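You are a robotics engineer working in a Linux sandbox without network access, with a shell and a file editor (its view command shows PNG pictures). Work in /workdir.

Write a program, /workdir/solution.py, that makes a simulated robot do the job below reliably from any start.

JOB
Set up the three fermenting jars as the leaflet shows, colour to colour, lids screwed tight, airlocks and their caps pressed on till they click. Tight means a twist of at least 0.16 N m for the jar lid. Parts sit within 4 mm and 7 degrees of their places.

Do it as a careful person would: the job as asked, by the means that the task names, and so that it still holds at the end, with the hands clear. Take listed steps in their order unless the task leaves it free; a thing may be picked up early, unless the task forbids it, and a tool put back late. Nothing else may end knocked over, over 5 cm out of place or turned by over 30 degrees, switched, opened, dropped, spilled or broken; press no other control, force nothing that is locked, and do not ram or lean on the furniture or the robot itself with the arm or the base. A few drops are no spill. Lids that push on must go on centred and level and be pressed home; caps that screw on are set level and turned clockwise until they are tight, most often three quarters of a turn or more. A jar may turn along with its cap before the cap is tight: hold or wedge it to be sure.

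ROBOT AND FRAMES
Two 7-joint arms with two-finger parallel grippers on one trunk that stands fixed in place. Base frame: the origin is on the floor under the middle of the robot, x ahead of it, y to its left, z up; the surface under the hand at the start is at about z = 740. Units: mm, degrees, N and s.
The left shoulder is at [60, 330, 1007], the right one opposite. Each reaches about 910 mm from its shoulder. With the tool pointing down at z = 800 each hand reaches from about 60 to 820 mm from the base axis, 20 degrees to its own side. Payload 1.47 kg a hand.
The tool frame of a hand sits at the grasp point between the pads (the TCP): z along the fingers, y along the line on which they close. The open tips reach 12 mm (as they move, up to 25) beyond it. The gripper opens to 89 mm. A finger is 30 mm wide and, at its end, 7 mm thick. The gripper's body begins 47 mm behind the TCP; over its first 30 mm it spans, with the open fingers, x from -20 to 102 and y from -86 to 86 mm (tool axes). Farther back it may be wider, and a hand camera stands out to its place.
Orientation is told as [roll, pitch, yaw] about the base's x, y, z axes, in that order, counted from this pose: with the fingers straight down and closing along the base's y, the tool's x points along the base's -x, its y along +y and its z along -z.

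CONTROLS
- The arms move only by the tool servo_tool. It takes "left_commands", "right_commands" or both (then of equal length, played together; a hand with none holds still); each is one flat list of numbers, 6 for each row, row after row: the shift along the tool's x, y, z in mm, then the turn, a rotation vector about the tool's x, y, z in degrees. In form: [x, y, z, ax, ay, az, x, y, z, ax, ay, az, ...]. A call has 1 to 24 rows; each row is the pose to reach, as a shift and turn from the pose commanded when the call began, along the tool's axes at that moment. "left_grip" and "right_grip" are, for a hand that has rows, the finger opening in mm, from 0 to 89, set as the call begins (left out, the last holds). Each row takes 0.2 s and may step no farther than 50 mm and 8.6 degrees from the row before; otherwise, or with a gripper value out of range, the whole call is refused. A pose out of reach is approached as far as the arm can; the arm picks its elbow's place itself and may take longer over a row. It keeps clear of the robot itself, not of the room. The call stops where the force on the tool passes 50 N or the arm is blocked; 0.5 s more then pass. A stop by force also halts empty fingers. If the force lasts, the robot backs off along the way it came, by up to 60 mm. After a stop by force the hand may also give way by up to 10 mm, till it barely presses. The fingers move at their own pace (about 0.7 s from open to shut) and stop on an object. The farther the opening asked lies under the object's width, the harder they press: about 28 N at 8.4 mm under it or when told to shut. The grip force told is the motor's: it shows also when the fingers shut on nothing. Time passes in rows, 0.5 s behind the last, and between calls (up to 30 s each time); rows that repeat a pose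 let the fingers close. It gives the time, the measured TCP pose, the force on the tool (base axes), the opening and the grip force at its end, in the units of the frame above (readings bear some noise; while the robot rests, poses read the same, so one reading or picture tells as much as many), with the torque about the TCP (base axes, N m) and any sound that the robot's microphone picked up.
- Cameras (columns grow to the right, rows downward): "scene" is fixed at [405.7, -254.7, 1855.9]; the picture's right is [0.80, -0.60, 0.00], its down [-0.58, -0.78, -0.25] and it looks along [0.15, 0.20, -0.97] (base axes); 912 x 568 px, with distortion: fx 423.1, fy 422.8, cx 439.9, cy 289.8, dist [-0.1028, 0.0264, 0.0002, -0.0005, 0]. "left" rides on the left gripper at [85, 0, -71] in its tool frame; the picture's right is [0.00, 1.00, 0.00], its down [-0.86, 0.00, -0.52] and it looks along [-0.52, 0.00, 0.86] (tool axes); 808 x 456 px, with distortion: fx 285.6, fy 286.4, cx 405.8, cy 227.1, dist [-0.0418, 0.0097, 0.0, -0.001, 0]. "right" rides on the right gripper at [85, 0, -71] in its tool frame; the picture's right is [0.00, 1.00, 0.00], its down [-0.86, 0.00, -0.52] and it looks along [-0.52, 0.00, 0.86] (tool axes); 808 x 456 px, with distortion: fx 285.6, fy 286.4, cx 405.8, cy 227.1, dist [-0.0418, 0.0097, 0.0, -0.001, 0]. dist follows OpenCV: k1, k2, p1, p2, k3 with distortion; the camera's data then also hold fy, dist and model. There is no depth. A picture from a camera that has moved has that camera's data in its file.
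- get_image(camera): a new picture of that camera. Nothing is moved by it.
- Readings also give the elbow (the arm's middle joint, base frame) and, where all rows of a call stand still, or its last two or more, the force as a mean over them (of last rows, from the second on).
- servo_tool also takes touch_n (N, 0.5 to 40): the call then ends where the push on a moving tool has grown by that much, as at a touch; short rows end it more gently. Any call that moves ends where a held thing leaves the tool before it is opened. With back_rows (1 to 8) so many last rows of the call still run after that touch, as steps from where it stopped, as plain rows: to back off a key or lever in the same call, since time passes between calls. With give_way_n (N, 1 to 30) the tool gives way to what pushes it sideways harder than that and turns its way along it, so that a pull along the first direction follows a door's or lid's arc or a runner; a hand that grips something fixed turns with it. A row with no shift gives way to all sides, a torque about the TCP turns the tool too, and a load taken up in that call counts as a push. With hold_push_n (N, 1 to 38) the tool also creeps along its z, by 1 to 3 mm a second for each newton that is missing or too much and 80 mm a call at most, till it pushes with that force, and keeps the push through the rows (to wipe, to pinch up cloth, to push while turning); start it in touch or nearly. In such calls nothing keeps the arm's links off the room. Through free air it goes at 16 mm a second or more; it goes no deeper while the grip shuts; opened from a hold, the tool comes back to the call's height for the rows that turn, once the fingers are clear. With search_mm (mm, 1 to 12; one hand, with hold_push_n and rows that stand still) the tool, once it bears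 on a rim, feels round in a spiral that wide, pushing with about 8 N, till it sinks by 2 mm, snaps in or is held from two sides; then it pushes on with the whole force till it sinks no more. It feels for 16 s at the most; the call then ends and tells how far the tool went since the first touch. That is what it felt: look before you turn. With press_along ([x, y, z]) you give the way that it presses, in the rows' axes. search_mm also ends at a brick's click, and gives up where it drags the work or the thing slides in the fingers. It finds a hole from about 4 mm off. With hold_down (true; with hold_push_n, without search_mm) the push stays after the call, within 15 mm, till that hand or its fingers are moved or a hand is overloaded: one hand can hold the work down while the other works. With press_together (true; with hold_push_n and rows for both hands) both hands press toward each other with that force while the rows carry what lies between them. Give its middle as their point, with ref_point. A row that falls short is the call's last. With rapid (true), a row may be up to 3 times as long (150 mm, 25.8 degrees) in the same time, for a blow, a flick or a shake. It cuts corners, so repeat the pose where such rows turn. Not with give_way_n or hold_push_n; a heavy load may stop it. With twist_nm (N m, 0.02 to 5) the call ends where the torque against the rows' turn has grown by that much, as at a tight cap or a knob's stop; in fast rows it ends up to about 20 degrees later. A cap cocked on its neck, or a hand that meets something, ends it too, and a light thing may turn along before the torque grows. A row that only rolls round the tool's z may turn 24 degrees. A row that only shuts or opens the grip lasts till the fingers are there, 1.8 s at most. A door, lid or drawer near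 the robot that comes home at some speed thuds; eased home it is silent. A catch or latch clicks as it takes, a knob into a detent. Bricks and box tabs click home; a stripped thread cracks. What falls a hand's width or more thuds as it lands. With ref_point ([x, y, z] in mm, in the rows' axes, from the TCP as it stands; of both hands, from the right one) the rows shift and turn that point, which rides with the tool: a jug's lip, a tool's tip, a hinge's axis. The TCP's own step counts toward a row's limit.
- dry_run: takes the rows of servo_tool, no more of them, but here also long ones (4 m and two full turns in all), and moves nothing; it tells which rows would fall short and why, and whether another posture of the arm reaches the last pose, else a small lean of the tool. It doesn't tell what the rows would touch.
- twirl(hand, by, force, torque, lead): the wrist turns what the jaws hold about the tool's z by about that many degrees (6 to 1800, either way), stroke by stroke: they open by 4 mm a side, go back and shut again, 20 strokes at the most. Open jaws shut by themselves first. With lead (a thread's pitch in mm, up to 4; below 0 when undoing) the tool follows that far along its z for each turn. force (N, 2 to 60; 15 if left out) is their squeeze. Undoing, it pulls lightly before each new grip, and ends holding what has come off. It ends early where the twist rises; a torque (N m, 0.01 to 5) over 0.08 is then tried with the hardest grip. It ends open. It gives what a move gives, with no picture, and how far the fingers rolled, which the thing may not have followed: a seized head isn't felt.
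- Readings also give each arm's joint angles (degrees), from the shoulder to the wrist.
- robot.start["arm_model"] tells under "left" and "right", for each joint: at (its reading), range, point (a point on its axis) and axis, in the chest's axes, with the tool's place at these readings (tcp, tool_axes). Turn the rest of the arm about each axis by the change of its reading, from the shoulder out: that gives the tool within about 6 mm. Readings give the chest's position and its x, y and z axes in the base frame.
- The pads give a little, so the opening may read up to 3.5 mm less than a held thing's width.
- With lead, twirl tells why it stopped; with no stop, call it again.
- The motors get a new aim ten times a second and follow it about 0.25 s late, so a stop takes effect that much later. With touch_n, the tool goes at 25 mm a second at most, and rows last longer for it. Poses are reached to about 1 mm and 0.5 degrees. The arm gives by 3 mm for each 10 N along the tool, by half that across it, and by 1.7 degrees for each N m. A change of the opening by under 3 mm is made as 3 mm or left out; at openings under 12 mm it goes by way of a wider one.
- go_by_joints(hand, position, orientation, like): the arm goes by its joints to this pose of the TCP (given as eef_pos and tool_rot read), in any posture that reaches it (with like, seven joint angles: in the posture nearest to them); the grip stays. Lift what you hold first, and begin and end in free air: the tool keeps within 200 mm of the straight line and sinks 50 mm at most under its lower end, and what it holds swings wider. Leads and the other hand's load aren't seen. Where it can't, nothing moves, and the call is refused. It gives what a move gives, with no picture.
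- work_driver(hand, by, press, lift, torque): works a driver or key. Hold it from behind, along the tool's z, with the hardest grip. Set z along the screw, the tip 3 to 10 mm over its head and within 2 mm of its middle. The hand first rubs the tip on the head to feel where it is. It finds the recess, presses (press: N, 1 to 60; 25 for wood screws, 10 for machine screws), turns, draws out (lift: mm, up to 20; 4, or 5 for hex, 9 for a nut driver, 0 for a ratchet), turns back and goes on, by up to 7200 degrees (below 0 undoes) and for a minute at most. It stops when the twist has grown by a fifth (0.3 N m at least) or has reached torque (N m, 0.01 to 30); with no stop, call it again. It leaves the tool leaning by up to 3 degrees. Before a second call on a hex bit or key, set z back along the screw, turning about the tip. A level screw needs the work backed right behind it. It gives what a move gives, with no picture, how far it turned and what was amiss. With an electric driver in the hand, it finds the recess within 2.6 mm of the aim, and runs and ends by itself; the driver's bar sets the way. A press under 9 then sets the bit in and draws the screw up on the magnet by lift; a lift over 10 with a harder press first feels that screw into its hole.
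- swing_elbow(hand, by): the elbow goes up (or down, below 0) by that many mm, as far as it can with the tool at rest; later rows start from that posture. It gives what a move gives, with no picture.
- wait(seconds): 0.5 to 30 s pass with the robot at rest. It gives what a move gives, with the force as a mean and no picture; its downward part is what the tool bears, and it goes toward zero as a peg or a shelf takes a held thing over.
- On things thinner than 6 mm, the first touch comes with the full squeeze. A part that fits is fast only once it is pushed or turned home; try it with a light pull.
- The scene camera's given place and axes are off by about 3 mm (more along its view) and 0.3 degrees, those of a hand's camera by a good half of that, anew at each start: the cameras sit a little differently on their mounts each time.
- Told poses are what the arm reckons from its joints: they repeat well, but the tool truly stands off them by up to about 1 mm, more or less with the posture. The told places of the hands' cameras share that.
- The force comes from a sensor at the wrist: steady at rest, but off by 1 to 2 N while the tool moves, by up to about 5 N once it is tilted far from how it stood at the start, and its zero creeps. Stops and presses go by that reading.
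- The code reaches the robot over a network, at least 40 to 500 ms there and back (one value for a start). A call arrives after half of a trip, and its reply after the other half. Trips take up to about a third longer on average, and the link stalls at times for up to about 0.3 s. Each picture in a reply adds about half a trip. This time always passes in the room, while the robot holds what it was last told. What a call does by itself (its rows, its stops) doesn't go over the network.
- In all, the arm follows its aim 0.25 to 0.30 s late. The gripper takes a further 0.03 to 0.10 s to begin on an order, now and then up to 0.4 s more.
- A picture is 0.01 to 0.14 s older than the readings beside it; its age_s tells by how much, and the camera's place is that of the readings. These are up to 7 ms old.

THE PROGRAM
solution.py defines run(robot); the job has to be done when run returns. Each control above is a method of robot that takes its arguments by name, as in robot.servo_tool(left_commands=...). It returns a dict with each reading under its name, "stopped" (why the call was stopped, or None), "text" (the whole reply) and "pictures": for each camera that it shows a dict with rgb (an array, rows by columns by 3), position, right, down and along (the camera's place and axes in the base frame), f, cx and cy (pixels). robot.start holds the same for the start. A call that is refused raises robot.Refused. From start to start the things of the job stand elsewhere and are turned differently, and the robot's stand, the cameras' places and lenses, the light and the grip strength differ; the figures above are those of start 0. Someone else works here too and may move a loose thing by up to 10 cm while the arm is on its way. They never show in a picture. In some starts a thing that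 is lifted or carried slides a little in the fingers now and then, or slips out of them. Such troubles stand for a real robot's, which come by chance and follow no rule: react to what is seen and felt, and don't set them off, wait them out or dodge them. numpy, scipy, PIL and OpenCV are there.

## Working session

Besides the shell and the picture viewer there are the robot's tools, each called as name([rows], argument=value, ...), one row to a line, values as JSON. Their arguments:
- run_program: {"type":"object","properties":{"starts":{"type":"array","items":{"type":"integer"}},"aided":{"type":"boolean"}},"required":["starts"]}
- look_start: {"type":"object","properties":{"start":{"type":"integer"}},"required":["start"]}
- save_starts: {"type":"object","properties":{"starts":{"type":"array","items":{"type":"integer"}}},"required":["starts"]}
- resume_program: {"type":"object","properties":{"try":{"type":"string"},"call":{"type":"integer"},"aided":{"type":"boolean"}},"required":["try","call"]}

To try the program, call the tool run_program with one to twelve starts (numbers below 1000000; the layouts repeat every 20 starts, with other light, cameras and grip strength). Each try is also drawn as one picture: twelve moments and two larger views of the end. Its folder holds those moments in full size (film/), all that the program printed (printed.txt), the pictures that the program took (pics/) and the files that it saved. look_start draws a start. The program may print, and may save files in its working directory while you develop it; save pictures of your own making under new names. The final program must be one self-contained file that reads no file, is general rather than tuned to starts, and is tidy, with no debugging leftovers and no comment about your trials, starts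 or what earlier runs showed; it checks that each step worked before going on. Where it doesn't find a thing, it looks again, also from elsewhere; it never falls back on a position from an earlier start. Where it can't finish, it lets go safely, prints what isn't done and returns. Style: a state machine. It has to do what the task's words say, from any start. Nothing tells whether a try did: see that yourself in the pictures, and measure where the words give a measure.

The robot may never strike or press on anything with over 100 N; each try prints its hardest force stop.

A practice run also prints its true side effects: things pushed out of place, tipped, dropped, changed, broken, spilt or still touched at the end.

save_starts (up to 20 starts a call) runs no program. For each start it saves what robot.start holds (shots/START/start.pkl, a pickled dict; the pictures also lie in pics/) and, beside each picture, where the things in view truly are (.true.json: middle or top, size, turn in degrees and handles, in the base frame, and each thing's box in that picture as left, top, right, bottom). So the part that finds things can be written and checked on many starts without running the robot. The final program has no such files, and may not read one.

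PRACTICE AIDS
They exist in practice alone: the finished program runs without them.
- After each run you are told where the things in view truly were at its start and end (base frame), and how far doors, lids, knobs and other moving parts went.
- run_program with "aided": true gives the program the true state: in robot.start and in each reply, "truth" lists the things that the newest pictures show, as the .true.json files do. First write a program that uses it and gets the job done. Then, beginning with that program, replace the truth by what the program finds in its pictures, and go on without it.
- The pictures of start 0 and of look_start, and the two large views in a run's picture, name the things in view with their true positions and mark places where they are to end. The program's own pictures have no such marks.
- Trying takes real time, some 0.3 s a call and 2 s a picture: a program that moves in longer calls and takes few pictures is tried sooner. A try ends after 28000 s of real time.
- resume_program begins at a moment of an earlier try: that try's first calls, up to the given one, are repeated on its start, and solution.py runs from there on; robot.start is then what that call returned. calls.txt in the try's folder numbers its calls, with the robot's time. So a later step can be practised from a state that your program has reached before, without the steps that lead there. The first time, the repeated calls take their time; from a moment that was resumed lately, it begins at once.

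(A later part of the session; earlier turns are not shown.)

```bash
cd /workdir && cat src/g_job.py; cat dev/footer.py; cat dev/tr.sh
```

```text
# ---------------------------------------------------------------- the job

SURVEY = ((680, 380, 90), (620, 100, 90), (600, 70, 270), (680, 390, 270), (450, 290, 180))
TIGHT = 0.24
PATIENCE = 10


@dataclass(eq=False)
class Task:
    """One of some like parts is to go to a place on a support, after an earlier task."""

    parts: list
    support: Thing
    offset: tuple
    fitting: Fitting
    after: "Task" = None
    part: Thing = None
    placed: bool = False
    fast: bool = False
    done: bool = False
    turned: float = 0.0
    misses: int = 0
    searches: int = 0
    troubles: int = 0

    @property
    def goal(self):
        return self.support.pose @ pose(self.offset)

    @property
    def open(self):
        return not self.done and self.troubles < PATIENCE and (self.after is None or self.after.done)


def leaflet_steps(world):
    """The tasks, step by step as the leaflet orders them."""
    columns = []
    for colour, jar, lid, cup, cap in zip(COLOURS, world.jars, world.lids, world.cups, world.caps):
        column = [Task([jar], world.stand, (POCKETS[colour], 0, 12), JAR_FITTING),
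                  Task(world.weights, jar, (0, 0, 47.5), WEIGHT_FITTING),
                  Task([lid], jar, (0, 0, 64), LID_FITTING),
                  Task([cup], lid, (0, 0, 13.2), CUP_FITTING),
                  Task(world.bells, cup, (0, 0, 30), BELL_FITTING),
                  Task([cap], cup, (0, 0, 63), CAP_FITTING)]
        for earlier, later in zip(column, column[1:]):
            later.after = earlier
        columns.append(column)
    return [*zip(*columns), [Task([world.slate], world.stand, (SLOT, 0, 12), SLATE_FITTING)],
            [Task([world.tamper], world.stand, (HOLE, 0, 12), TAMPER_FITTING)]]


class Job:
    """The state machine. Each state does one thing, checks it and returns the next state."""

    def __init__(self, robot):
        self.robot, self.world = robot, World()
        self.arms = [Arm(robot, side, self.world) for side in ("left", "right")]
        self.planner = Planner(self.world, self.arms)
        self.steps = leaflet_steps(self.world)
        self.arm, self.task = self.arms[0], None
        self.choice = self.spot = self.last_seen = None
        self.surveys = 0

    def run(self):
        state = self.survey
        while state:
            try:
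                state = state()
            except (Trouble, self.robot.Refused) as trouble:
                print("Trouble:", trouble)
                state = self.after_trouble(state)

    def after_trouble(self, state):
        if state == self.finish:
            return self.report
        if self.task is None:
            return self.survey if self.surveys < 4 else self.finish
        self.task.troubles += 1
        return self.recover if self.task.troubles < PATIENCE + 3 else self.finish

    def use(self, arm):
        """Gives an arm the table to itself."""
        for other in self.arms:
            if other is not arm:
                other.park()
        if abs(arm.joints[2]) > 65 and not arm.load:
            arm.straighten()
        self.arm = arm
        return arm

    def scan(self):
        """Pictures of the whole table, from other places each time."""
        shift, shots = 45 * towards(140 * self.surveys) * (self.surveys > 0) + (0, -30, 0), []
        self.surveys += 1
        for arm in self.arms:
            self.use(arm).set_grip(89)
            shots += [arm.view(shift * (0.5, 1, 0) + (x, y * arm.sign, 1000), yaw * arm.sign)
                      for x, y, yaw in SURVEY]
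        return shots

    # States that find things.

    def survey(self):
        world = self.world
        for arm in self.arms:
            arm.straighten()
        shots = self.scan()
        world.table = Chart(shots, world.table, []).table_area()
        world.seek_all(shots)
        if world.stand.pose is None:
            raise Trouble("the stand is not to be seen")
        for arm in self.arms[::-1]:
            shots += self.use(arm).views_around(world.stand.middle, 160)
            world.calibrate([shot for shot in shots if shot.camera is arm.camera])
        world.seek_all(shots)
        return self.choose

    def search(self):
        """Looks for a missing part near its last place, and after that all over the table."""
        self.task.searches += 1
        if self.task.searches > 3:
            self.task.troubles = PATIENCE
        elif self.last_seen is None:
            self.world.seek_all(self.scan())
        else:
            arm = min(self.arms, key=lambda arm: norm(self.last_seen - arm.linkage.shoulder))
            self.use(arm).set_grip(89)
            self.world.seek_all(arm.views_around(self.last_seen, 220))
        self.last_seen = None
        return self.choose

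    def lose(self, part):
        self.last_seen, part.pose = part.middle, None

    # States that bring a part to its place.

    def choose(self):
        """Takes up the next task. Within a step the far pockets come first."""
        for step in self.steps:
            tasks = [task for task in step if task.open]
            if tasks:
                self.task = min(tasks, key=lambda task: (task.troubles // 4, -task.goal[0, 3]))
                return self.fasten if self.task.placed else self.plan
        return self.finish

    def plan(self):
        task, world = self.task, self.world
        parts = [part for part in task.parts if part.pose is not None and part not in world.on_stand]
        if not parts:
            return self.search
        plans = [(*self.planner.plan(part, task.fitting, task.goal, task.support), part) for part in parts]
        plans = [plan for plan in plans if plan[0]]
        if not plans:
            raise Trouble(f"no grip takes the {parts[0].name} to its place")
        self.choice, self.spot, task.part = min(plans, key=lambda plan: plan[0].cost)
        return self.approach

    def approach(self):
        """Hovers over the part and looks whether it, and what lies around it, has been moved."""
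        part, fitting, planned = self.task.part, self.task.fitting, self.choice.frames[0]
        arm, grip = self.use(self.choice.arm), fitting.grips[self.choice.grip]
        arm.go(arm.linkage.within_reach(shifted(planned, UP * HOVER)), fitting.width + 14)
        shot = arm.look()
        if not self.world.follow(part, [shot]):
            self.lose(part)
            raise Trouble(f"the {part.name} is gone")
        self.world.refresh(shot, part)
        frame = nearest_stance(part.shape, part.pose, planned @ inverse(grip)) @ grip
        if (norm(step_between(planned, frame)) > 9
                or self.planner.room([frame], fitting.width + 14, [part])[0] < 1):
            raise Trouble(f"the {part.name}, or something beside it, has been moved")
        self.choice.frames[0] = frame
        return self.grasp

    def grasp(self):
        arm, task, frame = self.arm, self.task, self.choice.frames[0]
        arm.step_to(shifted(frame, UP * 40))
        if arm.lower(frame, 5):
            if arm.at[2, 3] > frame[2, 3] + 2:
                raise Trouble(f"something is in the way of taking the {task.part.name}")
            arm.rise(2)
        arm.take(task.part, task.fitting.grips[self.choice.grip], task.fitting.width)
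        return self.carry if self.spot is None else self.set_down

    def set_down(self):
        """Leaves the part on a free spot, from where a better grip can take it."""
        arm, part = self.arm, self.arm.load
        if self.spot is None:
            self.spot = self.planner.resting_place(arm)
        arm.go(shifted(self.spot @ inverse(arm.hold), UP * 22))
        shot = arm.look()
        arm.check_load(shot)
        self.world.refresh(shot, part)
        frame = nearest_stance(part.shape, self.spot, part.pose) @ inverse(arm.hold)
        arm.step_to(shifted(frame, UP * 10))
        arm.lower(shifted(frame, -6 * UP), 4, step=2)
        arm.let_go()
        part.pose, self.spot = frame @ arm.hold, None
        arm.rise(HOVER)
        return self.choose

    def carry(self):
        arm, task, fitting = self.arm, self.task, self.task.fitting
        end = self.planner.leaving(task.part, task.goal, fitting, inverse(arm.hold)[None], task.support)
        choice = self.planner.choose(end, only=arm)
        if choice is None:
            task.troubles += 1
            return self.set_down
        arm.go(shifted(choice.frames[0], UP * (fitting.entry - fitting.drop + 12)))
        return self.seat

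    def seat(self):
        """Sees how part and place lie to each other, and lowers the part in by touch."""
        arm, task, part, fitting = self.arm, self.task, self.task.part, self.task.fitting
        shot = arm.look()
        arm.check_load(shot)
        if not self.world.locate(task.support, [shot]):
            self.world.follow(self.world.stand, arm.views_around(self.world.stand.middle, 260))
            raise Trouble(f"the place of the {part.name} is not where it was")
        aside = 0.9 * np.sqrt(task.misses // 2 + task.misses) * towards(137 * task.misses)
        frame = shifted(nearest_stance(part.shape, task.goal, part.pose), aside) @ inverse(arm.hold)
        arm.step_to(shifted(frame, UP * (fitting.entry + 5)))
        arm.clicked = False
        arm.lower(shifted(frame, -(3 + fitting.touch / 3) * UP), fitting.touch, step=2)
        if part.pose[2, 3] > task.goal[2, 3] + fitting.seated:
            task.misses += 1
            raise Trouble(f"the {part.name} did not go in")
        if fitting.push:
            arm.press()
        return self.release

    def release(self):
        arm, task, part = self.arm, self.task, self.task.part
        if task.fitting.drop:
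            arm.rise(1.2)
        arm.let_go()
        height = part.pose[2, 3] - task.goal[2, 3] if task.fitting.screws else 0
        part.pose = nearest_stance(part.shape, task.goal, part.pose) @ pose(UP * height)
        self.world.on_stand.append(part)
        task.placed, task.fast = True, arm.clicked
        arm.rise(HOVER)
        return self.fasten

    # States that make a part fast and check it.

    def fasten(self):
        if self.task.fitting.screws and not self.task.fast:
            return self.screw
        return self.press if self.task.fitting.top and not self.task.fast else self.verify

    def hover_over_part(self, grips, opening):
        """Brings a hand over a part on the stand. Gives the pose at which it meets the part."""
        part = self.task.part
        choice = self.planner.choose(self.planner.options(part, part.pose, grips, opening, 12),
                                     rather=self.arm)
        if choice is None:
            raise Trouble(f"no hand gets at the {part.name}")
        arm, grip = self.use(choice.arm), grips[choice.grip]
        arm.go(arm.linkage.within_reach(shifted(choice.frames[0], UP * 45)), opening)
        if not self.world.locate(part, [arm.look()]):
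            self.world.follow(self.world.stand, arm.views_around(self.world.stand.middle, 260))
            raise Trouble(f"the {part.name} is not where it was")
        return nearest_stance(part.shape, part.pose, choice.frames[0] @ inverse(grip)) @ grip

    def screw(self):
        task, fitting = self.task, self.task.fitting
        frame = self.hover_over_part(fitting.grips[:1], fitting.width + 9)
        arm = self.arm
        arm.step_to(shifted(frame, UP * 25))
        if arm.lower(frame, 5) and arm.at[2, 3] > frame[2, 3] + 2:
            raise Trouble(f"something is in the way of turning the {task.part.name}")
        turned, task.fast = arm.twirl(720, TIGHT)
        task.turned += turned
        print('      turned', task.turned)
        task.part.pose[2, 3] = task.goal[2, 3]
        arm.rise(HOVER)
        if not task.fast:
            raise Trouble(f"the {task.part.name} is not tight yet")
        return self.verify

    def press(self):
        """Presses the part home from above with the fingertips."""
        task = self.task
        opening = 24 if task.fitting.push else 16
        frame = self.hover_over_part(grips(opening, task.fitting.top, TILTS[:5], aside=15), opening)
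        arm = self.arm
        arm.step_to(shifted(frame, UP * 11))
        arm.clicked = False
        arm.lower(shifted(frame, -4 * UP), 5, step=2)
        arm.press()
        task.fast = arm.clicked or task.troubles > 1
        arm.rise(40)
        if not task.fast:
            raise Trouble(f"the {task.part.name} did not click")
        return self.verify

    def verify(self):
        """Looks whether the part sits in its place; if it seems not to, also from other sides."""
        arm, task, part, world = self.arm, self.task, self.task.part, self.world
        above = part.middle + UP * (part.shape.middle[2] + 70)
        around = [task.support] if task.fitting.drop else []
        task.done = (world.sits(part, [arm.view(above)], *around)
                     or world.sits(part, arm.views_around(above, above[2] - TABLE), *around))
        if not task.done:
            world.on_stand.remove(part)
            task.placed = task.fast = False
            if not world.measure(part, [arm.look()], FREE):
                self.lose(part)
            raise Trouble(f"the {part.name} does not sit in its place")
        return self.choose

    # States that end a trouble, or the job.

    def recover(self):
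        arm, task = self.arm, self.task
        arm.read(self.robot.wait(seconds=0.5))
        if arm.load and not arm.holds():
            self.lose(arm.load)
            arm.load = None
        if not arm.load:
            arm.set_grip(max(arm.opening, task.fitting.width + 9))
        arm.rise(25 if arm.load else HOVER)
        if arm.load:
            return self.carry if task.open and self.spot is None else self.set_down
        return self.choose

    def finish(self):
        for arm in (self.arm, *self.arms):
            arm.park()
        return self.report

    def report(self):
        for task in (task for step in self.steps for task in step if not task.done):
            print(f"Not done: the {task.parts[0].name} for the {task.support.name}.")


def run(robot):
    Job(robot).run()


# ---- development hooks
import pickle, time, traceback
np.set_printoptions(suppress=True, linewidth=200, precision=1)
DEV = dict(job=None, n=0, clock=0, truth=None, state='', skip=SKIP_STEPS)
_read = Arm.read
def read(self, reply):
    _read(self, reply)
    DEV['clock'] = reply.get('clock', 0); DEV['reply'] = reply
    extra = [l[:150] for l in reply['text'].split('\n') if l.startswith(('heard', 'stopped', 'fingers', 'strokes', 'short', 'row', 'note')) and 'as much as was asked' not in l]
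    if extra: print('      *', extra)
    return reply
Arm.read = read
def brief(a):
    yaw, lean = yaw_and_lean(a.at[:3, :3])
    return f"{a.side[0]} {a.at[:3,3]} yaw {yaw:.0f} lean {norm(lean):.0f} o {a.opening} j {np.round(a.joints).astype(int).tolist()}"
_look = Arm.look
def look(self):
    shot = _look(self); job = DEV['job']; w = job.world; DEV['n'] += 1
    p = dict(shot.picture); p['rgb'] = cv2.imencode('.png', p['rgb'])[1]
    task = job.task
    pickle.dump(dict(pic=p, side=self.side, at=self.at, opening=self.opening, error=self.camera.error, colours=self.camera.table_colours[:], state=DEV['state'],
                     poses=[None if t.pose is None else t.pose.copy() for t in w.things], on_stand=[w.things.index(t) for t in w.on_stand], table=w.table,
                     part=w.things.index(task.part) if task and task.part else None, support=w.things.index(task.support) if task else None,
                     hold=self.hold if self.load else None, truth=DEV['truth']), open(f"x{DEV['n']:03d}_{DEV['state']}.pkl", 'wb'))
    return shot
Arm.look = look
def off_truth(t):
    T = DEV['truth']
    if not T or t.pose is None: return ''
    T = [q for q in T if t.name.split()[-1].replace('airlock', 'cup') in q['name'].split()[-1]] or T
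    near = min(T, key=lambda q: norm(t.middle - q['centre']))
    if norm(np.array(near['centre']) - t.middle) > 40: return ''
    return f" true-est {np.array(near['centre']) - t.middle}" + (f" tilt {near.get('tilt')}" if near.get('tilt') else '')
_lower = Arm.lower
def lower(self, goal, force, step=4.0):
    before = self.at[:3, 3] - goal[:3, 3]
    r = _lower(self, goal, force, step); task = DEV['job'].task
    h = f"part-goal {self.load.pose[:3,3] - task.goal[:3,3]}" if self.load else ''
    print(f"      lower {force:.0f} from {before} to {self.at[:3,3] - goal[:3,3]} touch {r} {h} F {self.force} M {DEV['reply'][self.side + '_moment']} o {self.opening}")
    return r
Arm.lower = lower
_check = Arm.check_load
def check_load(self, shot):
    before = self.hold; _check(self, shot)
    d = np.r_[apply(self.hold, self.load.shape.middle) - apply(before, self.load.shape.middle), turn_vector(self.hold[:3, :3] @ before[:3, :3].T)]
    print(f"      x{DEV['n']} in hand {self.load.name} {d} score {self.load.score:.2f}{off_truth(self.load)}")
Arm.check_load = check_load
_measure = World.measure
def measure(self, thing, shots, *a, **k):
    before = thing.pose; r = _measure(self, thing, shots, *a, **k); task = DEV['job'].task
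    if not r or thing is not self.stand and task and thing in (task.part, task.support) or norm(thing.middle - apply(before, thing.shape.middle)) > 1.2:
        print(f"      x{DEV['n']} measure {thing.name} {r} {thing.score:.2f} moved {apply(thing.pose, thing.shape.middle) - apply(before, thing.shape.middle)} {turn_vector(thing.pose[:3,:3] @ before[:3,:3].T)}{off_truth(thing)}")
    return r
World.measure = measure
_sits = World.sits
def sits(self, part, *a):
    r = _sits(self, part, *a); print(f"      x{DEV['n']} sits {part.name} {r} {part.score:.2f}{off_truth(part)}"); return r
World.sits = sits
_seek = World.seek
def seek(self, things, *a, **k):
    todo = [t for t in things if t.pose is None]; _seek(self, things, *a, **k)
    if todo: print('      seek', '; '.join(f"{t.name} " + ('-' if t.pose is None else f"{t.middle[:2].round()} {t.score:.2f}") for t in todo))
World.seek = seek
_straighten = Arm.straighten
def straighten(self):
    j = self.joints; _straighten(self); print('      straighten', j.round(), '->', brief(self))
Arm.straighten = straighten
_raise = Arm.raise_elbow
def raise_elbow(self):
    j = self.joints; _raise(self)
    if j is not self.joints: print('      elbow', j.round(), '->', self.joints.round())
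Arm.raise_elbow = raise_elbow
def logged(name):
    old = getattr(Job, name)
    def state(self):
        DEV['job'], DEV['state'] = self, name
        if 'get' not in DEV:
            DEV['get'] = self.robot.get_image
            def get_image(**k):
                r = DEV['get'](**k); DEV['truth'] = r.get('truth'); return r
            self.robot.get_image = get_image
        r = old(self); task = self.task
        if name == 'survey':
            print('table', self.world.table.ravel(), 'cameras', [np.round(a.camera.error, 2).tolist() for a in self.arms], 'missing', [t.name for t in self.world.missing()])
            for step in DEV['skip']:
                for t in self.steps[step]: t.done = True
        if name == 'plan' and r == self.approach:
            c = self.choice
            print(f"== {DEV['clock']:.0f} cpu {time.process_time():.0f} {task.part.name} at {task.part.middle} -> {task.support.name}: {c.arm.side} grip {c.grip} cost {c.cost:.1f} leans {[round(angle_between(f[:3,2], -UP)) for f in c.frames]} psi {[round(c.arm.linkage.twist(f)) for f in c.frames]}" + ('' if self.spot is None else f" VIA {self.spot[:3,3]}"))
        elif name not in ('choose', 'fasten', 'plan', 'release'):
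            print(f"   {DEV['clock']:.0f} {name} {brief(self.arm)}")
        return r
    setattr(Job, name, state)
for name in 'survey search choose plan approach grasp set_down carry seat release fasten screw press verify recover finish'.split():
    logged(name)
#!/bin/bash
# brief log of a try
grep -n -E "^==|Trouble|\*|False [0-9]|seek|Traceback|Error|Not done|table" runs/$1/printed.txt | grep -v -E "heard: snap'\]|fingers rolled" | sed -E 's/ cpu [0-9]+//; s/ +/ /g' | cut -c1-${2:-150}
```

```bash
cd /workdir && ls runs | tail -12; ls runs/013_start6 | head -30; cat dev/vis.py dev/replay.py; cat /tmp/v.py; nproc; free -g
```

```text
010_start9
011_start0
011_start1
012_start0
013_start1
013_start2
013_start3
013_start4
013_start5
013_start6
013_start7
013_start8
calls.txt
film
film.png
pics
printed.txt
solution.py
x001_survey.pkl
x002_survey.pkl
x003_survey.pkl
x004_survey.pkl
x005_survey.pkl
x006_survey.pkl
x007_survey.pkl
x008_survey.pkl
x009_survey.pkl
x010_survey.pkl
x011_survey.pkl
x012_survey.pkl
x013_survey.pkl
x014_survey.pkl
x015_survey.pkl
x016_survey.pkl
x017_approach.pkl
x018_seat.pkl
x019_verify.pkl
x020_approach.pkl
x021_seat.pkl
x022_verify.pkl
x023_approach.pkl
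x024_seat.pkl
import sys,glob,pickle,json,time
sys.path.insert(0,'/workdir/dev')
for f in sorted(glob.glob('/workdir/src/[a-d]_*.py')): exec(compile(open(f).read(),f,'exec'))
from PIL import Image
np.set_printoptions(suppress=True,linewidth=170,precision=2)
def truth(s):
    seen={}
    for c in ('scene','left','right'):
        for t in json.load(open(f'/workdir/shots/{s%20}/pics/000_{c}.true.json'))['things']: seen[(t['name'],tuple(t['centre']))]=t
    return list(seen.values())
def draw(shot,things,s=1,box=None,others=None):
    im=shot.picture['rgb'].copy()
    im[~shot.clear]=im[~shot.clear]//2+np.uint8([60,0,0])
    x0,y0,x1,y1=box or (0,0,808,456)
    im=cv2.resize(im[y0:y1,x0:x1],None,fx=s,fy=s,interpolation=cv2.INTER_CUBIC)
    for t in things:
        L=outline(shot,t.shape,t.pose,[o for o in (others or things) if o is not t])
        for p in L.pixels: cv2.circle(im,tuple((((p-(x0,y0)+0.5)*s-0.5)*16).round().astype(int)),12,(0,255,255),-1,cv2.LINE_AA,4)
    return im
def crop(shot,t,others,s=4,r=None):
    c=shot.project(t.middle); r=r or int(t.shape.size*286/norm(t.middle-shot.place)*1.3+4)
    x0,y0=int(max(0,c[0]-r)),int(max(0,c[1]-r))
    return draw(shot,[t],s,(x0,y0,min(808,x0+2*r),min(456,y0+2*r)),others)
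def grid(ims,cols,out='/tmp/s.png'):
    h=max(i.shape[0] for i in ims); w=max(i.shape[1] for i in ims)
    W=np.zeros((h*((len(ims)+cols-1)//cols),w*cols,3),np.uint8)
    for k,i in enumerate(ims): W[k//cols*h:k//cols*h+i.shape[0],k%cols*w:k%cols*w+i.shape[1]]=i
    Image.fromarray(W).save(out)
def load_survey(s):
    d=pickle.load(open(sorted(glob.glob(f'/workdir/runs/01[01]_start{s}/shots.pkl'))[-1],'rb'))
    cams={'left':Camera(),'right':Camera()}
    return [Shot(q['pic'],cams[q['side']],q['opening']) for q in d['shots'] if q['tag']!='start'],cams
def report(w,s):
    T=truth(s); out=[]
    for t in w.things:
        if t.pose is None: out.append(f'!!{t.name} MISSING'); continue
        c=t.middle; near=min(T,key=lambda q:norm(c[:2]-q['centre'][:2])); d=norm(c[:2]-near['centre'][:2])
        out.append(f"{t.name}:{getattr(t,'score',0):.2f}"+(f"/{d:.1f}" if d<25 else f"@{c[0]:.0f},{c[1]:.0f}"))
    for q in T:
        if min(norm(t.middle[:2]-q['centre'][:2]) for t in w.known())>4: out.append(f"!!unmatched {q['name']} {q['centre']}")
    print(s,' '.join(out))
def load_x(path):
    if not path.endswith('.pkl'): path=glob.glob(path+'*.pkl')[0]
    d=pickle.load(open(path,'rb'))
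    p=dict(d['pic']); p['rgb']=cv2.imdecode(p['rgb'],1)
    cam=Camera(); cam.error=d['error']; cam.table_colours=list(d['colours'])
    shot=Shot(p,cam,d['opening'])
    w=World(); w.table=d['table']
    for t,f in zip(w.things,d['poses']): t.pose=f
    w.on_stand=[w.things[i] for i in d['on_stand']]
    d['part']=None if d['part'] is None else w.things[d['part']]
    d['support']=None if d['support'] is None else w.things[d['support']]
    return shot,w,d
def zoom(shot,things,point,r=80,s=3,others=None):
    c=shot.project(np.asarray(point,float)).astype(int)
    x0,y0=int(np.clip(c[0]-r,0,808-2*r)),int(np.clip(c[1]-r,0,456-2*r))
    return draw(shot,things,s,(x0,y0,x0+2*r,y0+2*r),others)
exec(open('/workdir/dev/vis.py').read())
for f in ('e_arm','f_plan','g_job'): exec(compile(open(f'/workdir/src/{f}.py').read(),f,'exec'))
class R: pass
def rebuild(run,n):
    s=int(run.split('start')[1]); r=R(); r.start=pickle.load(open(f'/workdir/shots/{s%20}/start.pkl','rb'))
    shot,w,d=load_x(f'/workdir/runs/{run}/x{n:03d}')
    arms=[Arm(r,'left',w),Arm(r,'right',w)]; arm=arms[d['side']=='right']
    arm.at=arm.aim=d['at']; arm.opening=d['opening']
    if 'joints' in d: arm.joints=d['joints']
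    if d['hold'] is not None: arm.load,arm.hold=d['part'],d['hold']
    return shot,w,d,arms,arm
exec(open('/workdir/dev/vis.py').read())
run=sys.argv[1]; ims=[]
for n in sys.argv[2:]:
    shot,w,d=load_x(f'/workdir/runs/{run}/x{int(n):03d}')
    im=draw(shot,w.known(),1); cv2.putText(im,f"{n} {d['state']}",(5,20),0,0.7,(255,255,255),2)
    ims.append(im)
grid(ims,2)
2
               total        used        free      shared  buff/cache   available
Mem:               3           0           3           0           0           3
Swap:              0           0           0
```

View /workdir/start0/pics/000_scene.png

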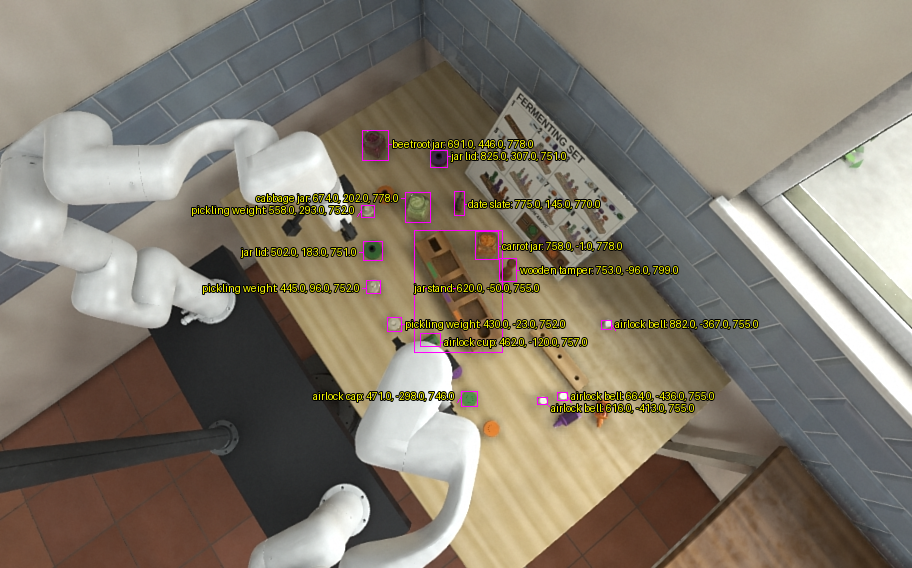

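```bash
cd /workdir && grep -n -E "lower 4 |weight" runs/012_start0/printed.txt | cut -c1-220 | head -24; echo; for s in 2 4 5 6 7 8; do echo S$s; grep -E "lower 4 " runs/013_start$s/printed.txt | cut -c1-200 | head -7; done
```

```text
5:      seek rack [ 725. -353.] 0.49; cabbage jar [674. 200.] 0.29; beetroot jar [692. 444.] 0.38; carrot jar -; weight [559. 292.] 0.67; weight [445.  95.] 0.66; weight [430. -21.] 0.57; green lid [503. 181.] 0.65; purp
46:== 185 cpu 17 weight at [444.8  95.  752.6] -> cabbage jar: left grip 0 cost 0.0 leans [0, 0] psi [1, 4]
47:      x26 measure weight True 0.61 moved [ 0.2  0.4 -0. ] [0. 0. 0.] true-est [-0.   0.6 -0.6]
52:      x27 in hand weight [-0.2 -0.1 -0.7  0.  -3.2  0. ] score 0.35 true-est [-0.6  0.5 -0.8]
55:      lower 4 from [ 0.2  0.1 38.2] to [ 0.3 -0.  14.6] touch True part-goal [ 0.3 -0.2 10.2] F [-0.8  0.2 -1. ] M [-0.01, -0.13, -0.01] o 13.9
60:== 208 cpu 18 weight at [429.8 -23.2 752.6] -> beetroot jar: right grip 0 cost 0.0 leans [0, 0] psi [5, -20]
61:      x29 measure weight True 0.55 moved [0.4 0.2 0. ] [0. 0. 0.] true-est [-0.1 -0.  -0.6]
66:      x30 in hand weight [-0.7 -0.4 -0.5  0.  -1.3  0. ] score 0.24 true-est [0.  0.8 0.1]
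69:      lower 4 from [-0.2  0.4 37.5] to [ 0.5 -0.1 16.3] touch True part-goal [ 0.6 -0.1 11.9] F [-0.9  0.2  1.1] M [-0.06, 0.03, 0.01] o 13.9
74:== 235 cpu 18 weight at [558.2 293.7 752.6] -> carrot jar: left grip 1 cost 0.7 leans [15, 15] psi [5, 1]
75:      x32 measure weight True 0.63 moved [-0.1 -0.4 -0. ] [ 0.  0. -0.] true-est [-0.1 -0.3 -0.6]
80:      x33 in hand weight [-0.8  0.1  2.   0.   0.7  0. ] score 0.38 true-est [ 0.7 -0.9  2.5]
83:      lower 4 from [-0.   0.3 37.7] to [ 0.5 -0.2  8.4] touch True part-goal [ 0.4 -0.3  4. ] F [-0.7  0.9  0.3] M [-0.08, -0.06, -0.04] o 13.9
151:      lower 4 from [-0.6  0.  16. ] to [ 0.5 -0.4  6.2] touch True part-goal [-222.5  165.1  -71.9] F [-0.6  0.5 -0.9] M [-0.05, -0.06, 0.0] o 33.9
179:      lower 4 from [ 0.   0.6 16.8] to [-0.2 -0.1  7. ] touch True part-goal [-260.7  183.8  -71.1] F [-0.3 -0.2  0.5] M [0.06, -0.06, -0.01] o 32.8
206:      lower 4 from [ 0.3 -0.7 15.8] to [-0.1  0.5  7.6] touch True part-goal [-248.7  259.5  -69.8] F [-0.2 -0.3  0.6] M [0.01, -0.05, -0.01] o 33.9
234:      lower 4 from [-0.6 -0.8 50.7] to [ 0.7  0.6 24.9] touch True part-goal [ 0.4  0.7 20.5] F [-0.4  0.4  0.7] M [-0.07, -0.02, -0.01] o 18.8
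248:      lower 4 from [-0.6 -0.1 50.9] to [ 0.4  0.7 24.4] touch True part-goal [ 0.2  0.5 20. ] F [-0.4  0.3  0.9] M [-0.06, -0.01, 0.0] o 18.8
262:      lower 4 from [ 0.1 -0.5 52. ] to [-0.1  0.3 22. ] touch True part-goal [-0.   0.1 17.7] F [0.4 1.5 2.2] M [-0.23, 0.23, -0.14] o 18.8

S2
      lower 4 from [ 0.  -0.4 38.5] to [0.3 0.3 7.8] touch True part-goal [0.4 0.2 3.5] F [ 0.1 -0.1  0.7] M [0.02, 0.02, -0.01] o 13.5
      lower 4 from [ 0.3  0.1 38.3] to [0.2 0.3 0.2] touch False part-goal [ 0.3  0.4 -4.2] F [-0.6 -0.3  0.3] M [0.02, -0.06, -0.01] o 14.0
      lower 4 from [-0.7  0.  37.2] to [ 0.7 -0.2  0.6] touch False part-goal [ 0.9 -0.2 -3.8] F [0.1 0.1 0. ] M [0.04, 0.05, -0.01] o 14.0
S4
      lower 4 from [ 0.3  0.4 38.5] to [ 0.4 -0.4 15.7] touch True part-goal [ 0.3 -0.6 11.4] F [ 0.1 -0.2  0.3] M [0.02, 0.0, 0.01] o 14.1
      lower 4 from [-0.1 -0.1 38.1] to [ 0.2 -0.3 14.4] touch True part-goal [ 0.4 -0.4 10.1] F [ 0.2 -0.2 -0.9] M [-0.03, -0.03, 0.01] o 13.4
      lower 4 from [ 0.  -0.2 38. ] to [0.3 0.6 9.3] touch True part-goal [0.2 0.5 5. ] F [-1.   0.5  0.8] M [-0.05, -0.04, 0.01] o 14.1
      lower 4 from [-0.8  0.6 51.6] to [ 0.3 -0.1 23.4] touch True part-goal [ 0.   0.2 19. ] F [-0.1 -0.6  0.7] M [0.07, 0.03, 0.0] o 18.9
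      lower 4 from [-0.2  0.2 50.7] to [ 0.3  0.8 24.2] touch True part-goal [ 0.3  0.7 19.8] F [ 0.2 -0.7  1.2] M [0.09, 0.12, -0.01] o 18.9
      lower 4 from [-0.4  0.2 51.5] to [ 0.5  0.7 24.2] touch True part-goal [ 0.3  0.5 19.9] F [-0.4  0.2  1.5] M [-0.1, 0.01, -0.01] o 18.9
S5
      lower 4 from [-0.1 -0.4 37.4] to [ 0.1  0.4 15.3] touch True part-goal [ 0.2  0.4 11. ] F [-0.8 -0.4 -0.7] M [-0.02, 0.0, 0.0] o 14.1
      lower 4 from [-0.5  0.3 37.6] to [0.2 0.  8.8] touch True part-goal [0.3 0.1 4.5] F [-0.3  0.   0.1] M [0.0, -0.06, 0.01] o 14.1
      lower 4 from [ 0.2 -0.2 38.6] to [-0.4  0.1 -0.6] touch False part-goal [-0.6  0.4 -5. ] F [-0.4 -0.2 -0.6] M [0.02, -0.06, 0.02] o 14.1
      lower 4 from [ 0.3 -0.1 38.2] to [-0.1 -0.2 -0.2] touch False part-goal [-0.   0.  -4.5] F [ 0.   0.1 -0.4] M [-0.03, 0.0, 0.02] o 14.1
      lower 4 from [-0.7 -0.3 51.2] to [ 0.2 -0.1 24.2] touch True part-goal [ 0.3  0.2 19.9] F [-0.8 -0.1  0.3] M [-0.03, -0.08, 0.01] o 18.4
S6
      lower 4 from [-0.5  0.8 38.5] to [ 0.5  0.2 14.7] touch True part-goal [ 0.6  0.3 10.4] F [-1.2  0.2  0.4] M [0.01, 0.01, 0.0] o 14.0
      lower 4 from [ 0.9 -0.1 38.4] to [0.2 0.1 7.3] touch True part-goal [0.3 0.2 2.9] F [-0.3 -1.1  2. ] M [0.28, 0.03, 0.06] o 14.0
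      lower 4 from [ 0.5 -0.6 38.5] to [ 0.6 -0.1  6.2] touch True part-goal [0.5 0.1 1.8] F [ 0.5 -2.2  2.4] M [0.44, 0.09, -0.03] o 14.0
      lower 4 from [ 0.2  0.7 16.1] to [ 0.3 -0.1  6.6] touch True part-goal [ 10.6 318.1 -71.8] F [ 0.1 -0.4  0.7] M [0.09, 0.03, -0.01] o 34.0
      lower 4 from [ 0.1  0.3 16.1] to [0.4 0.6 6.8] touch True part-goal [ 81.6 289.8 -71.4] F [-0.2 -0.2  0.9] M [0.0, -0.01, -0.01] o 34.0
      lower 4 from [-0.2 -0.6 51.5] to [ 0.2  0.3 24.5] touch True part-goal [-0.   0.3 20.2] F [-1.  -0.1  0.8] M [0.0, -0.11, 0.0] o 18.8
      lower 4 from [-0.  -0.4 52. ] to [-0.   0.2 24.7] touch True part-goal [ 0.2  0.4 20.3] F [-0.8  0.2  0.9] M [-0.03, -0.12, 0.0] o 18.8
S7
      lower 4 from [-0.4  0.1 37.7] to [-0.  -0.4  9.6] touch True part-goal [ 0.  -0.4  5.3] F [0.3 0.1 0.1] M [0.0, 0.02, 0.0] o 14.0
      lower 4 from [-0.1 -0.5 38.1] to [0.2 0.7 0. ] touch False part-goal [ 0.1  0.6 -4.3] F [ 0.2  0.1 -0.9] M [-0.01, 0.04, -0.01] o 13.7
      lower 4 from [ 0.3  0.1 37.6] to [ 0.4 -0.4  8.3] touch True part-goal [ 0.3 -0.7  3.9] F [-0.1  0.   0.6] M [0.0, -0.03, 0.0] o 13.7
      lower 4 from [-0.3  0.5 37.8] to [ 0.3 -0.2 15.9] touch True part-goal [ 0.2 -0.4 11.6] F [-0.9  0.8  0.9] M [0.0, -0.07, 0.0] o 14.0
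      lower 4 from [-0.6  0.3 51. ] to [ 0.6 -0.2 22.5] touch True part-goal [ 0.5 -0.  18.2] F [-0.3  0.8 -1. ] M [-0.14, 0.01, -0.02] o 18.7
S8
      lower 4 from [ 0.6  0.7 38.8] to [ 0.2 -0.1  8.7] touch True part-goal [0.3 0.1 4.4] F [-0.2  0.  -0.4] M [0.04, 0.0, -0.01] o 13.7
      lower 4 from [-0.9  0.1 38.1] to [ 0.8 -0.2 15.4] touch True part-goal [ 0.8 -0.2 11. ] F [-0.5  0.2 -0.2] M [0.02, 0.0, -0.01] o 13.7
      lower 4 from [ 0.3 -0.3 37.9] to [ 0.3  0.1 15.5] touch True part-goal [ 0.3  0.1 11.2] F [-0.4  0.6  0. ] M [0.06, 0.02, 0.0] o 14.1
      lower 4 from [ 0.2 -0.  51.7] to [-0.8  0.1 24.5] touch True part-goal [-1.   0.3 20.2] F [-0.1 -0.3  0.8] M [0.01, 0.04, -0.01] o 18.8
      lower 4 from [-0.1 -0.1 51. ] to [-0.3 -0.3 23.7] touch True part-goal [-0.3 -0.3 19.4] F [-0.1 -0.3  0.6] M [0.05, 0.03, -0.02] o 18.8
```

```bash
cd /workdir && tail -5 runs/012_start0/calls.txt | cut -c1-200; wc -l runs/012_start0/calls.txt; ls runs/012_start0/pics | wc -l; ls runs/012_start0 | grep -v pkl; ls runs/013_start1; cat runs/013_start1/printed.txt | tail -3; sed -n 100,125p runs/012_start0/calls.txt | cut -c1-200
```

```text
446 972.6 s servo_tool
447 974.5 s servo_tool
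448 976.1 s servo_tool
449 976.2 s get_image
450 979.8 s servo_tool
450 runs/012_start0/calls.txt
194
calls.txt
film
film.png
pics
printed.txt
solution.py
pics
printed.txt
solution.py
x001_survey.pkl
x002_survey.pkl
x003_survey.pkl
x004_survey.pkl
x005_survey.pkl
x006_survey.pkl
x007_survey.pkl
x008_survey.pkl
x009_survey.pkl
x010_survey.pkl
x011_survey.pkl
x012_survey.pkl
x013_survey.pkl
      seek stand [588. -99.] 0.58
      seek rack [ 725. -405.] 0.42; cabbage jar [861. 292.] 0.27; beetroot jar [719. 305.] 0.31; carrot jar -; weight [485. -20.] 0.60; weight [657. 146.] 0.55; weight [742. 132.] 0.50; green lid [529. 209.] 0.56; purple lid [723. -63.] 0.60; orange lid [577. 350.] 0.51; green airlock [ 406. -282.] 0.30; purple airlock [ 533. -437.] 0.32; orange airlock -; bell [ 805. -324.] 0.48; bell [ 824. -505.] 0.47; bell [ 782. -494.] 0.34; green cap [ 502. -527.] 0.67; purple cap [ 534. -330.] 0.66; orange cap [ 688. -237.] 0.64; slate [491. -91.] 0.50; tamper [ 606. -427.] 0.42
      seek carrot jar [429.  80.] 0.33; orange airlock [ 609. -337.] 0.28
100 208.2 s servo_tool
101 208.3 s get_image
102 211.8 s servo_tool
103 215.0 s servo_tool
104 215.1 s get_image
105 216.5 s servo_tool
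106 219.5 s servo_tool
107 221.0 s servo_tool
108 224.7 s servo_tool
109 224.8 s get_image
110 226.2 s servo_tool
111 229.6 s servo_tool
112 230.8 s servo_tool
113 232.0 s servo_tool
114 233.9 s servo_tool
115 235.1 s servo_tool
116 235.2 s get_image
117 238.6 s servo_tool
118 240.8 s servo_tool
119 240.9 s get_image
120 242.5 s servo_tool
121 245.3 s servo_tool
122 246.6 s servo_tool
123 251.7 s servo_tool
124 251.8 s get_image
125 253.1 s servo_tool
```

```bash
cd /workdir && ls -la --time-style=full-iso runs/013_start3 runs/013_start1 | awk '{print $7, $9}' | cut -c1-8,19- | tr '\n' ' '; echo; ls -la --time-style=full-iso runs/013_start2 runs/013_start4| awk '{print $7, $9}' | cut -c1-8,19- | grep -E "x00[19]|x01[0-7]" | tr '\n' ' '; tail -3 runs/013_start3/printed.txt | cut -c1-300; cat dev/plan_test.py; ls dev; df -h /workdir | tail -1; du -sh runs
```

```text
    01:06:47 . 01:05:04 .. 01:06:46 .link 01:06:45 pics 01:06:13 printed.txt 01:04:17 solution.py 01:04:49 x001_survey.pkl 01:04:56 x002_survey.pkl 01:05:06 x003_survey.pkl 01:05:11 x004_survey.pkl 01:05:17 x005_survey.pkl 01:05:27 x006_survey.pkl 01:05:31 x007_survey.pkl 01:05:41 x008_survey.pkl 01:05:46 x009_survey.pkl 01:05:52 x010_survey.pkl 01:06:32 x011_survey.pkl 01:06:39 x012_survey.pkl 01:06:52 x013_survey.pkl       01:06:36 . 01:05:04 .. 01:07:02 .link 01:07:01 pics 01:06:05 printed.txt 01:04:18 solution.py 01:04:51 x001_survey.pkl 01:04:58 x002_survey.pkl 01:05:08 x003_survey.pkl 01:05:12 x004_survey.pkl 01:05:18 x005_survey.pkl 01:05:27 x006_survey.pkl 01:05:31 x007_survey.pkl 01:05:39 x008_survey.pkl 01:05:43 x009_survey.pkl 01:05:48 x010_survey.pkl 01:06:21 x011_survey.pkl 01:06:28 x012_survey.pkl 01:06:36 x013_survey.pkl 
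01:05:32 x001_survey.pkl 01:06:23 x009_survey.pkl 01:06:30 x010_survey.pkl 01:17:28 x011_survey.pkl 01:17:35 x012_survey.pkl 01:17:42 x013_survey.pkl 01:18:00 x014_survey.pkl 01:18:07 x015_survey.pkl 01:18:14 x016_survey.pkl 01:18:20 x017_approach.pkl 01:05:30 x001_survey.pkl 01:06:17 x009_survey.pkl 01:06:23 x010_survey.pkl 01:17:21 x011_survey.pkl 01:17:27 x012_survey.pkl 01:17:34 x013_survey.pkl 01:17:51 x014_survey.pkl 01:17:58 x015_survey.pkl 01:18:04 x016_survey.pkl 01:18:12 x017_approach.pkl       seek stand [595.  99.] 0.66
      seek rack [ 697. -377.] 0.56; cabbage jar [589. 362.] 0.34; beetroot jar [693. 239.] 0.37; carrot jar -; weight [340. 144.] 0.56; weight [699. 402.] 0.51; weight [690. 317.] 0.38; green lid [559. 436.] 0.52; purple lid [756. 150.] 0.56; orange lid [372. 301.] 0.62; green airlock [ 424. -279.] 
      seek carrot jar [791. 361.] 0.39; orange cap [ 737. -236.] 0.36
exec(open('/workdir/dev/vis.py').read())
for f in ('e_arm','f_plan'): exec(compile(open(f'/workdir/src/{f}.py').read(),f,'exec'))
class R: pass
def build(s):
    r=R(); r.start=pickle.load(open(f'/workdir/shots/{s}/start.pkl','rb')); w=World()
    if s<10:
        for t,p in zip(w.things,pickle.load(open(f'/tmp/w{s}.pkl','rb'))[0]): t.pose=p
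    w.table=np.array([(226,1062),(-760,520.)])
    return w,[Arm(r,'left',w),Arm(r,'right',w)]
def test(s):
    w,arms=build(s); pl=Planner(w,arms)
    order=sorted(range(3),key=lambda i:-apply(w.stand.pose,(POCKETS[COLOURS[i]],0,0))[0])
    steps=[(w.jars,None,12,JAR_FITTING),(w.weights,w.jars,47.5,WEIGHT_FITTING),(w.lids,w.jars,63.5,LID_FITTING),(w.cups,w.lids,13.5,CUP_FITTING),(w.bells,w.cups,30,BELL_FITTING),(w.caps,w.cups,63,CAP_FITTING)]
    T=[(p[i],w.stand if u is None else u[i],(POCKETS[COLOURS[i]] if u is None else 0,0,z),f) for p,u,z,f in steps for i in order]
    T+=[(w.slate,w.stand,(SLOT,0,10),SLATE_FITTING),(w.tamper,w.stand,(HOLE,0,10),TAMPER_FITTING)]
    out=[]
    for part,sup,off,f in T:
        if part.pose is None: out.append('?'+part.name); part.pose=sup.pose@pose(off); continue
        for k in range(3):
            t0=time.time(); goal=sup.pose@pose(off); c,spot=pl.plan(part,f,goal,sup)
            if c is None: out.append(f'!!NONE {part.name} {part.middle.round()}'); break
            out.append(f"{part.name.split()[-1][:4]}{'>' if spot is not None else ''}:{c.arm.side[0]}{angle_between(c.frames[1][:3,2],-UP):.0f}/{c.cost:.1f}"+(f"({time.time()-t0:.0f}s)" if time.time()-t0>2 else ''))
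            if spot is None: break
            part.pose=spot
        part.pose=goal
    print(s,' '.join(out),flush=True)
if __name__=='__main__':
    for s in map(int,sys.argv[1:]): test(s)
arm0.py
dims.py
footer.py
geo.py
plan_test.py
replay.py
sheet.py
tr.sh
vis.py
xlib.py
/dev/vda        252G  2.9G   79G   4% /
1.3G	runs
```

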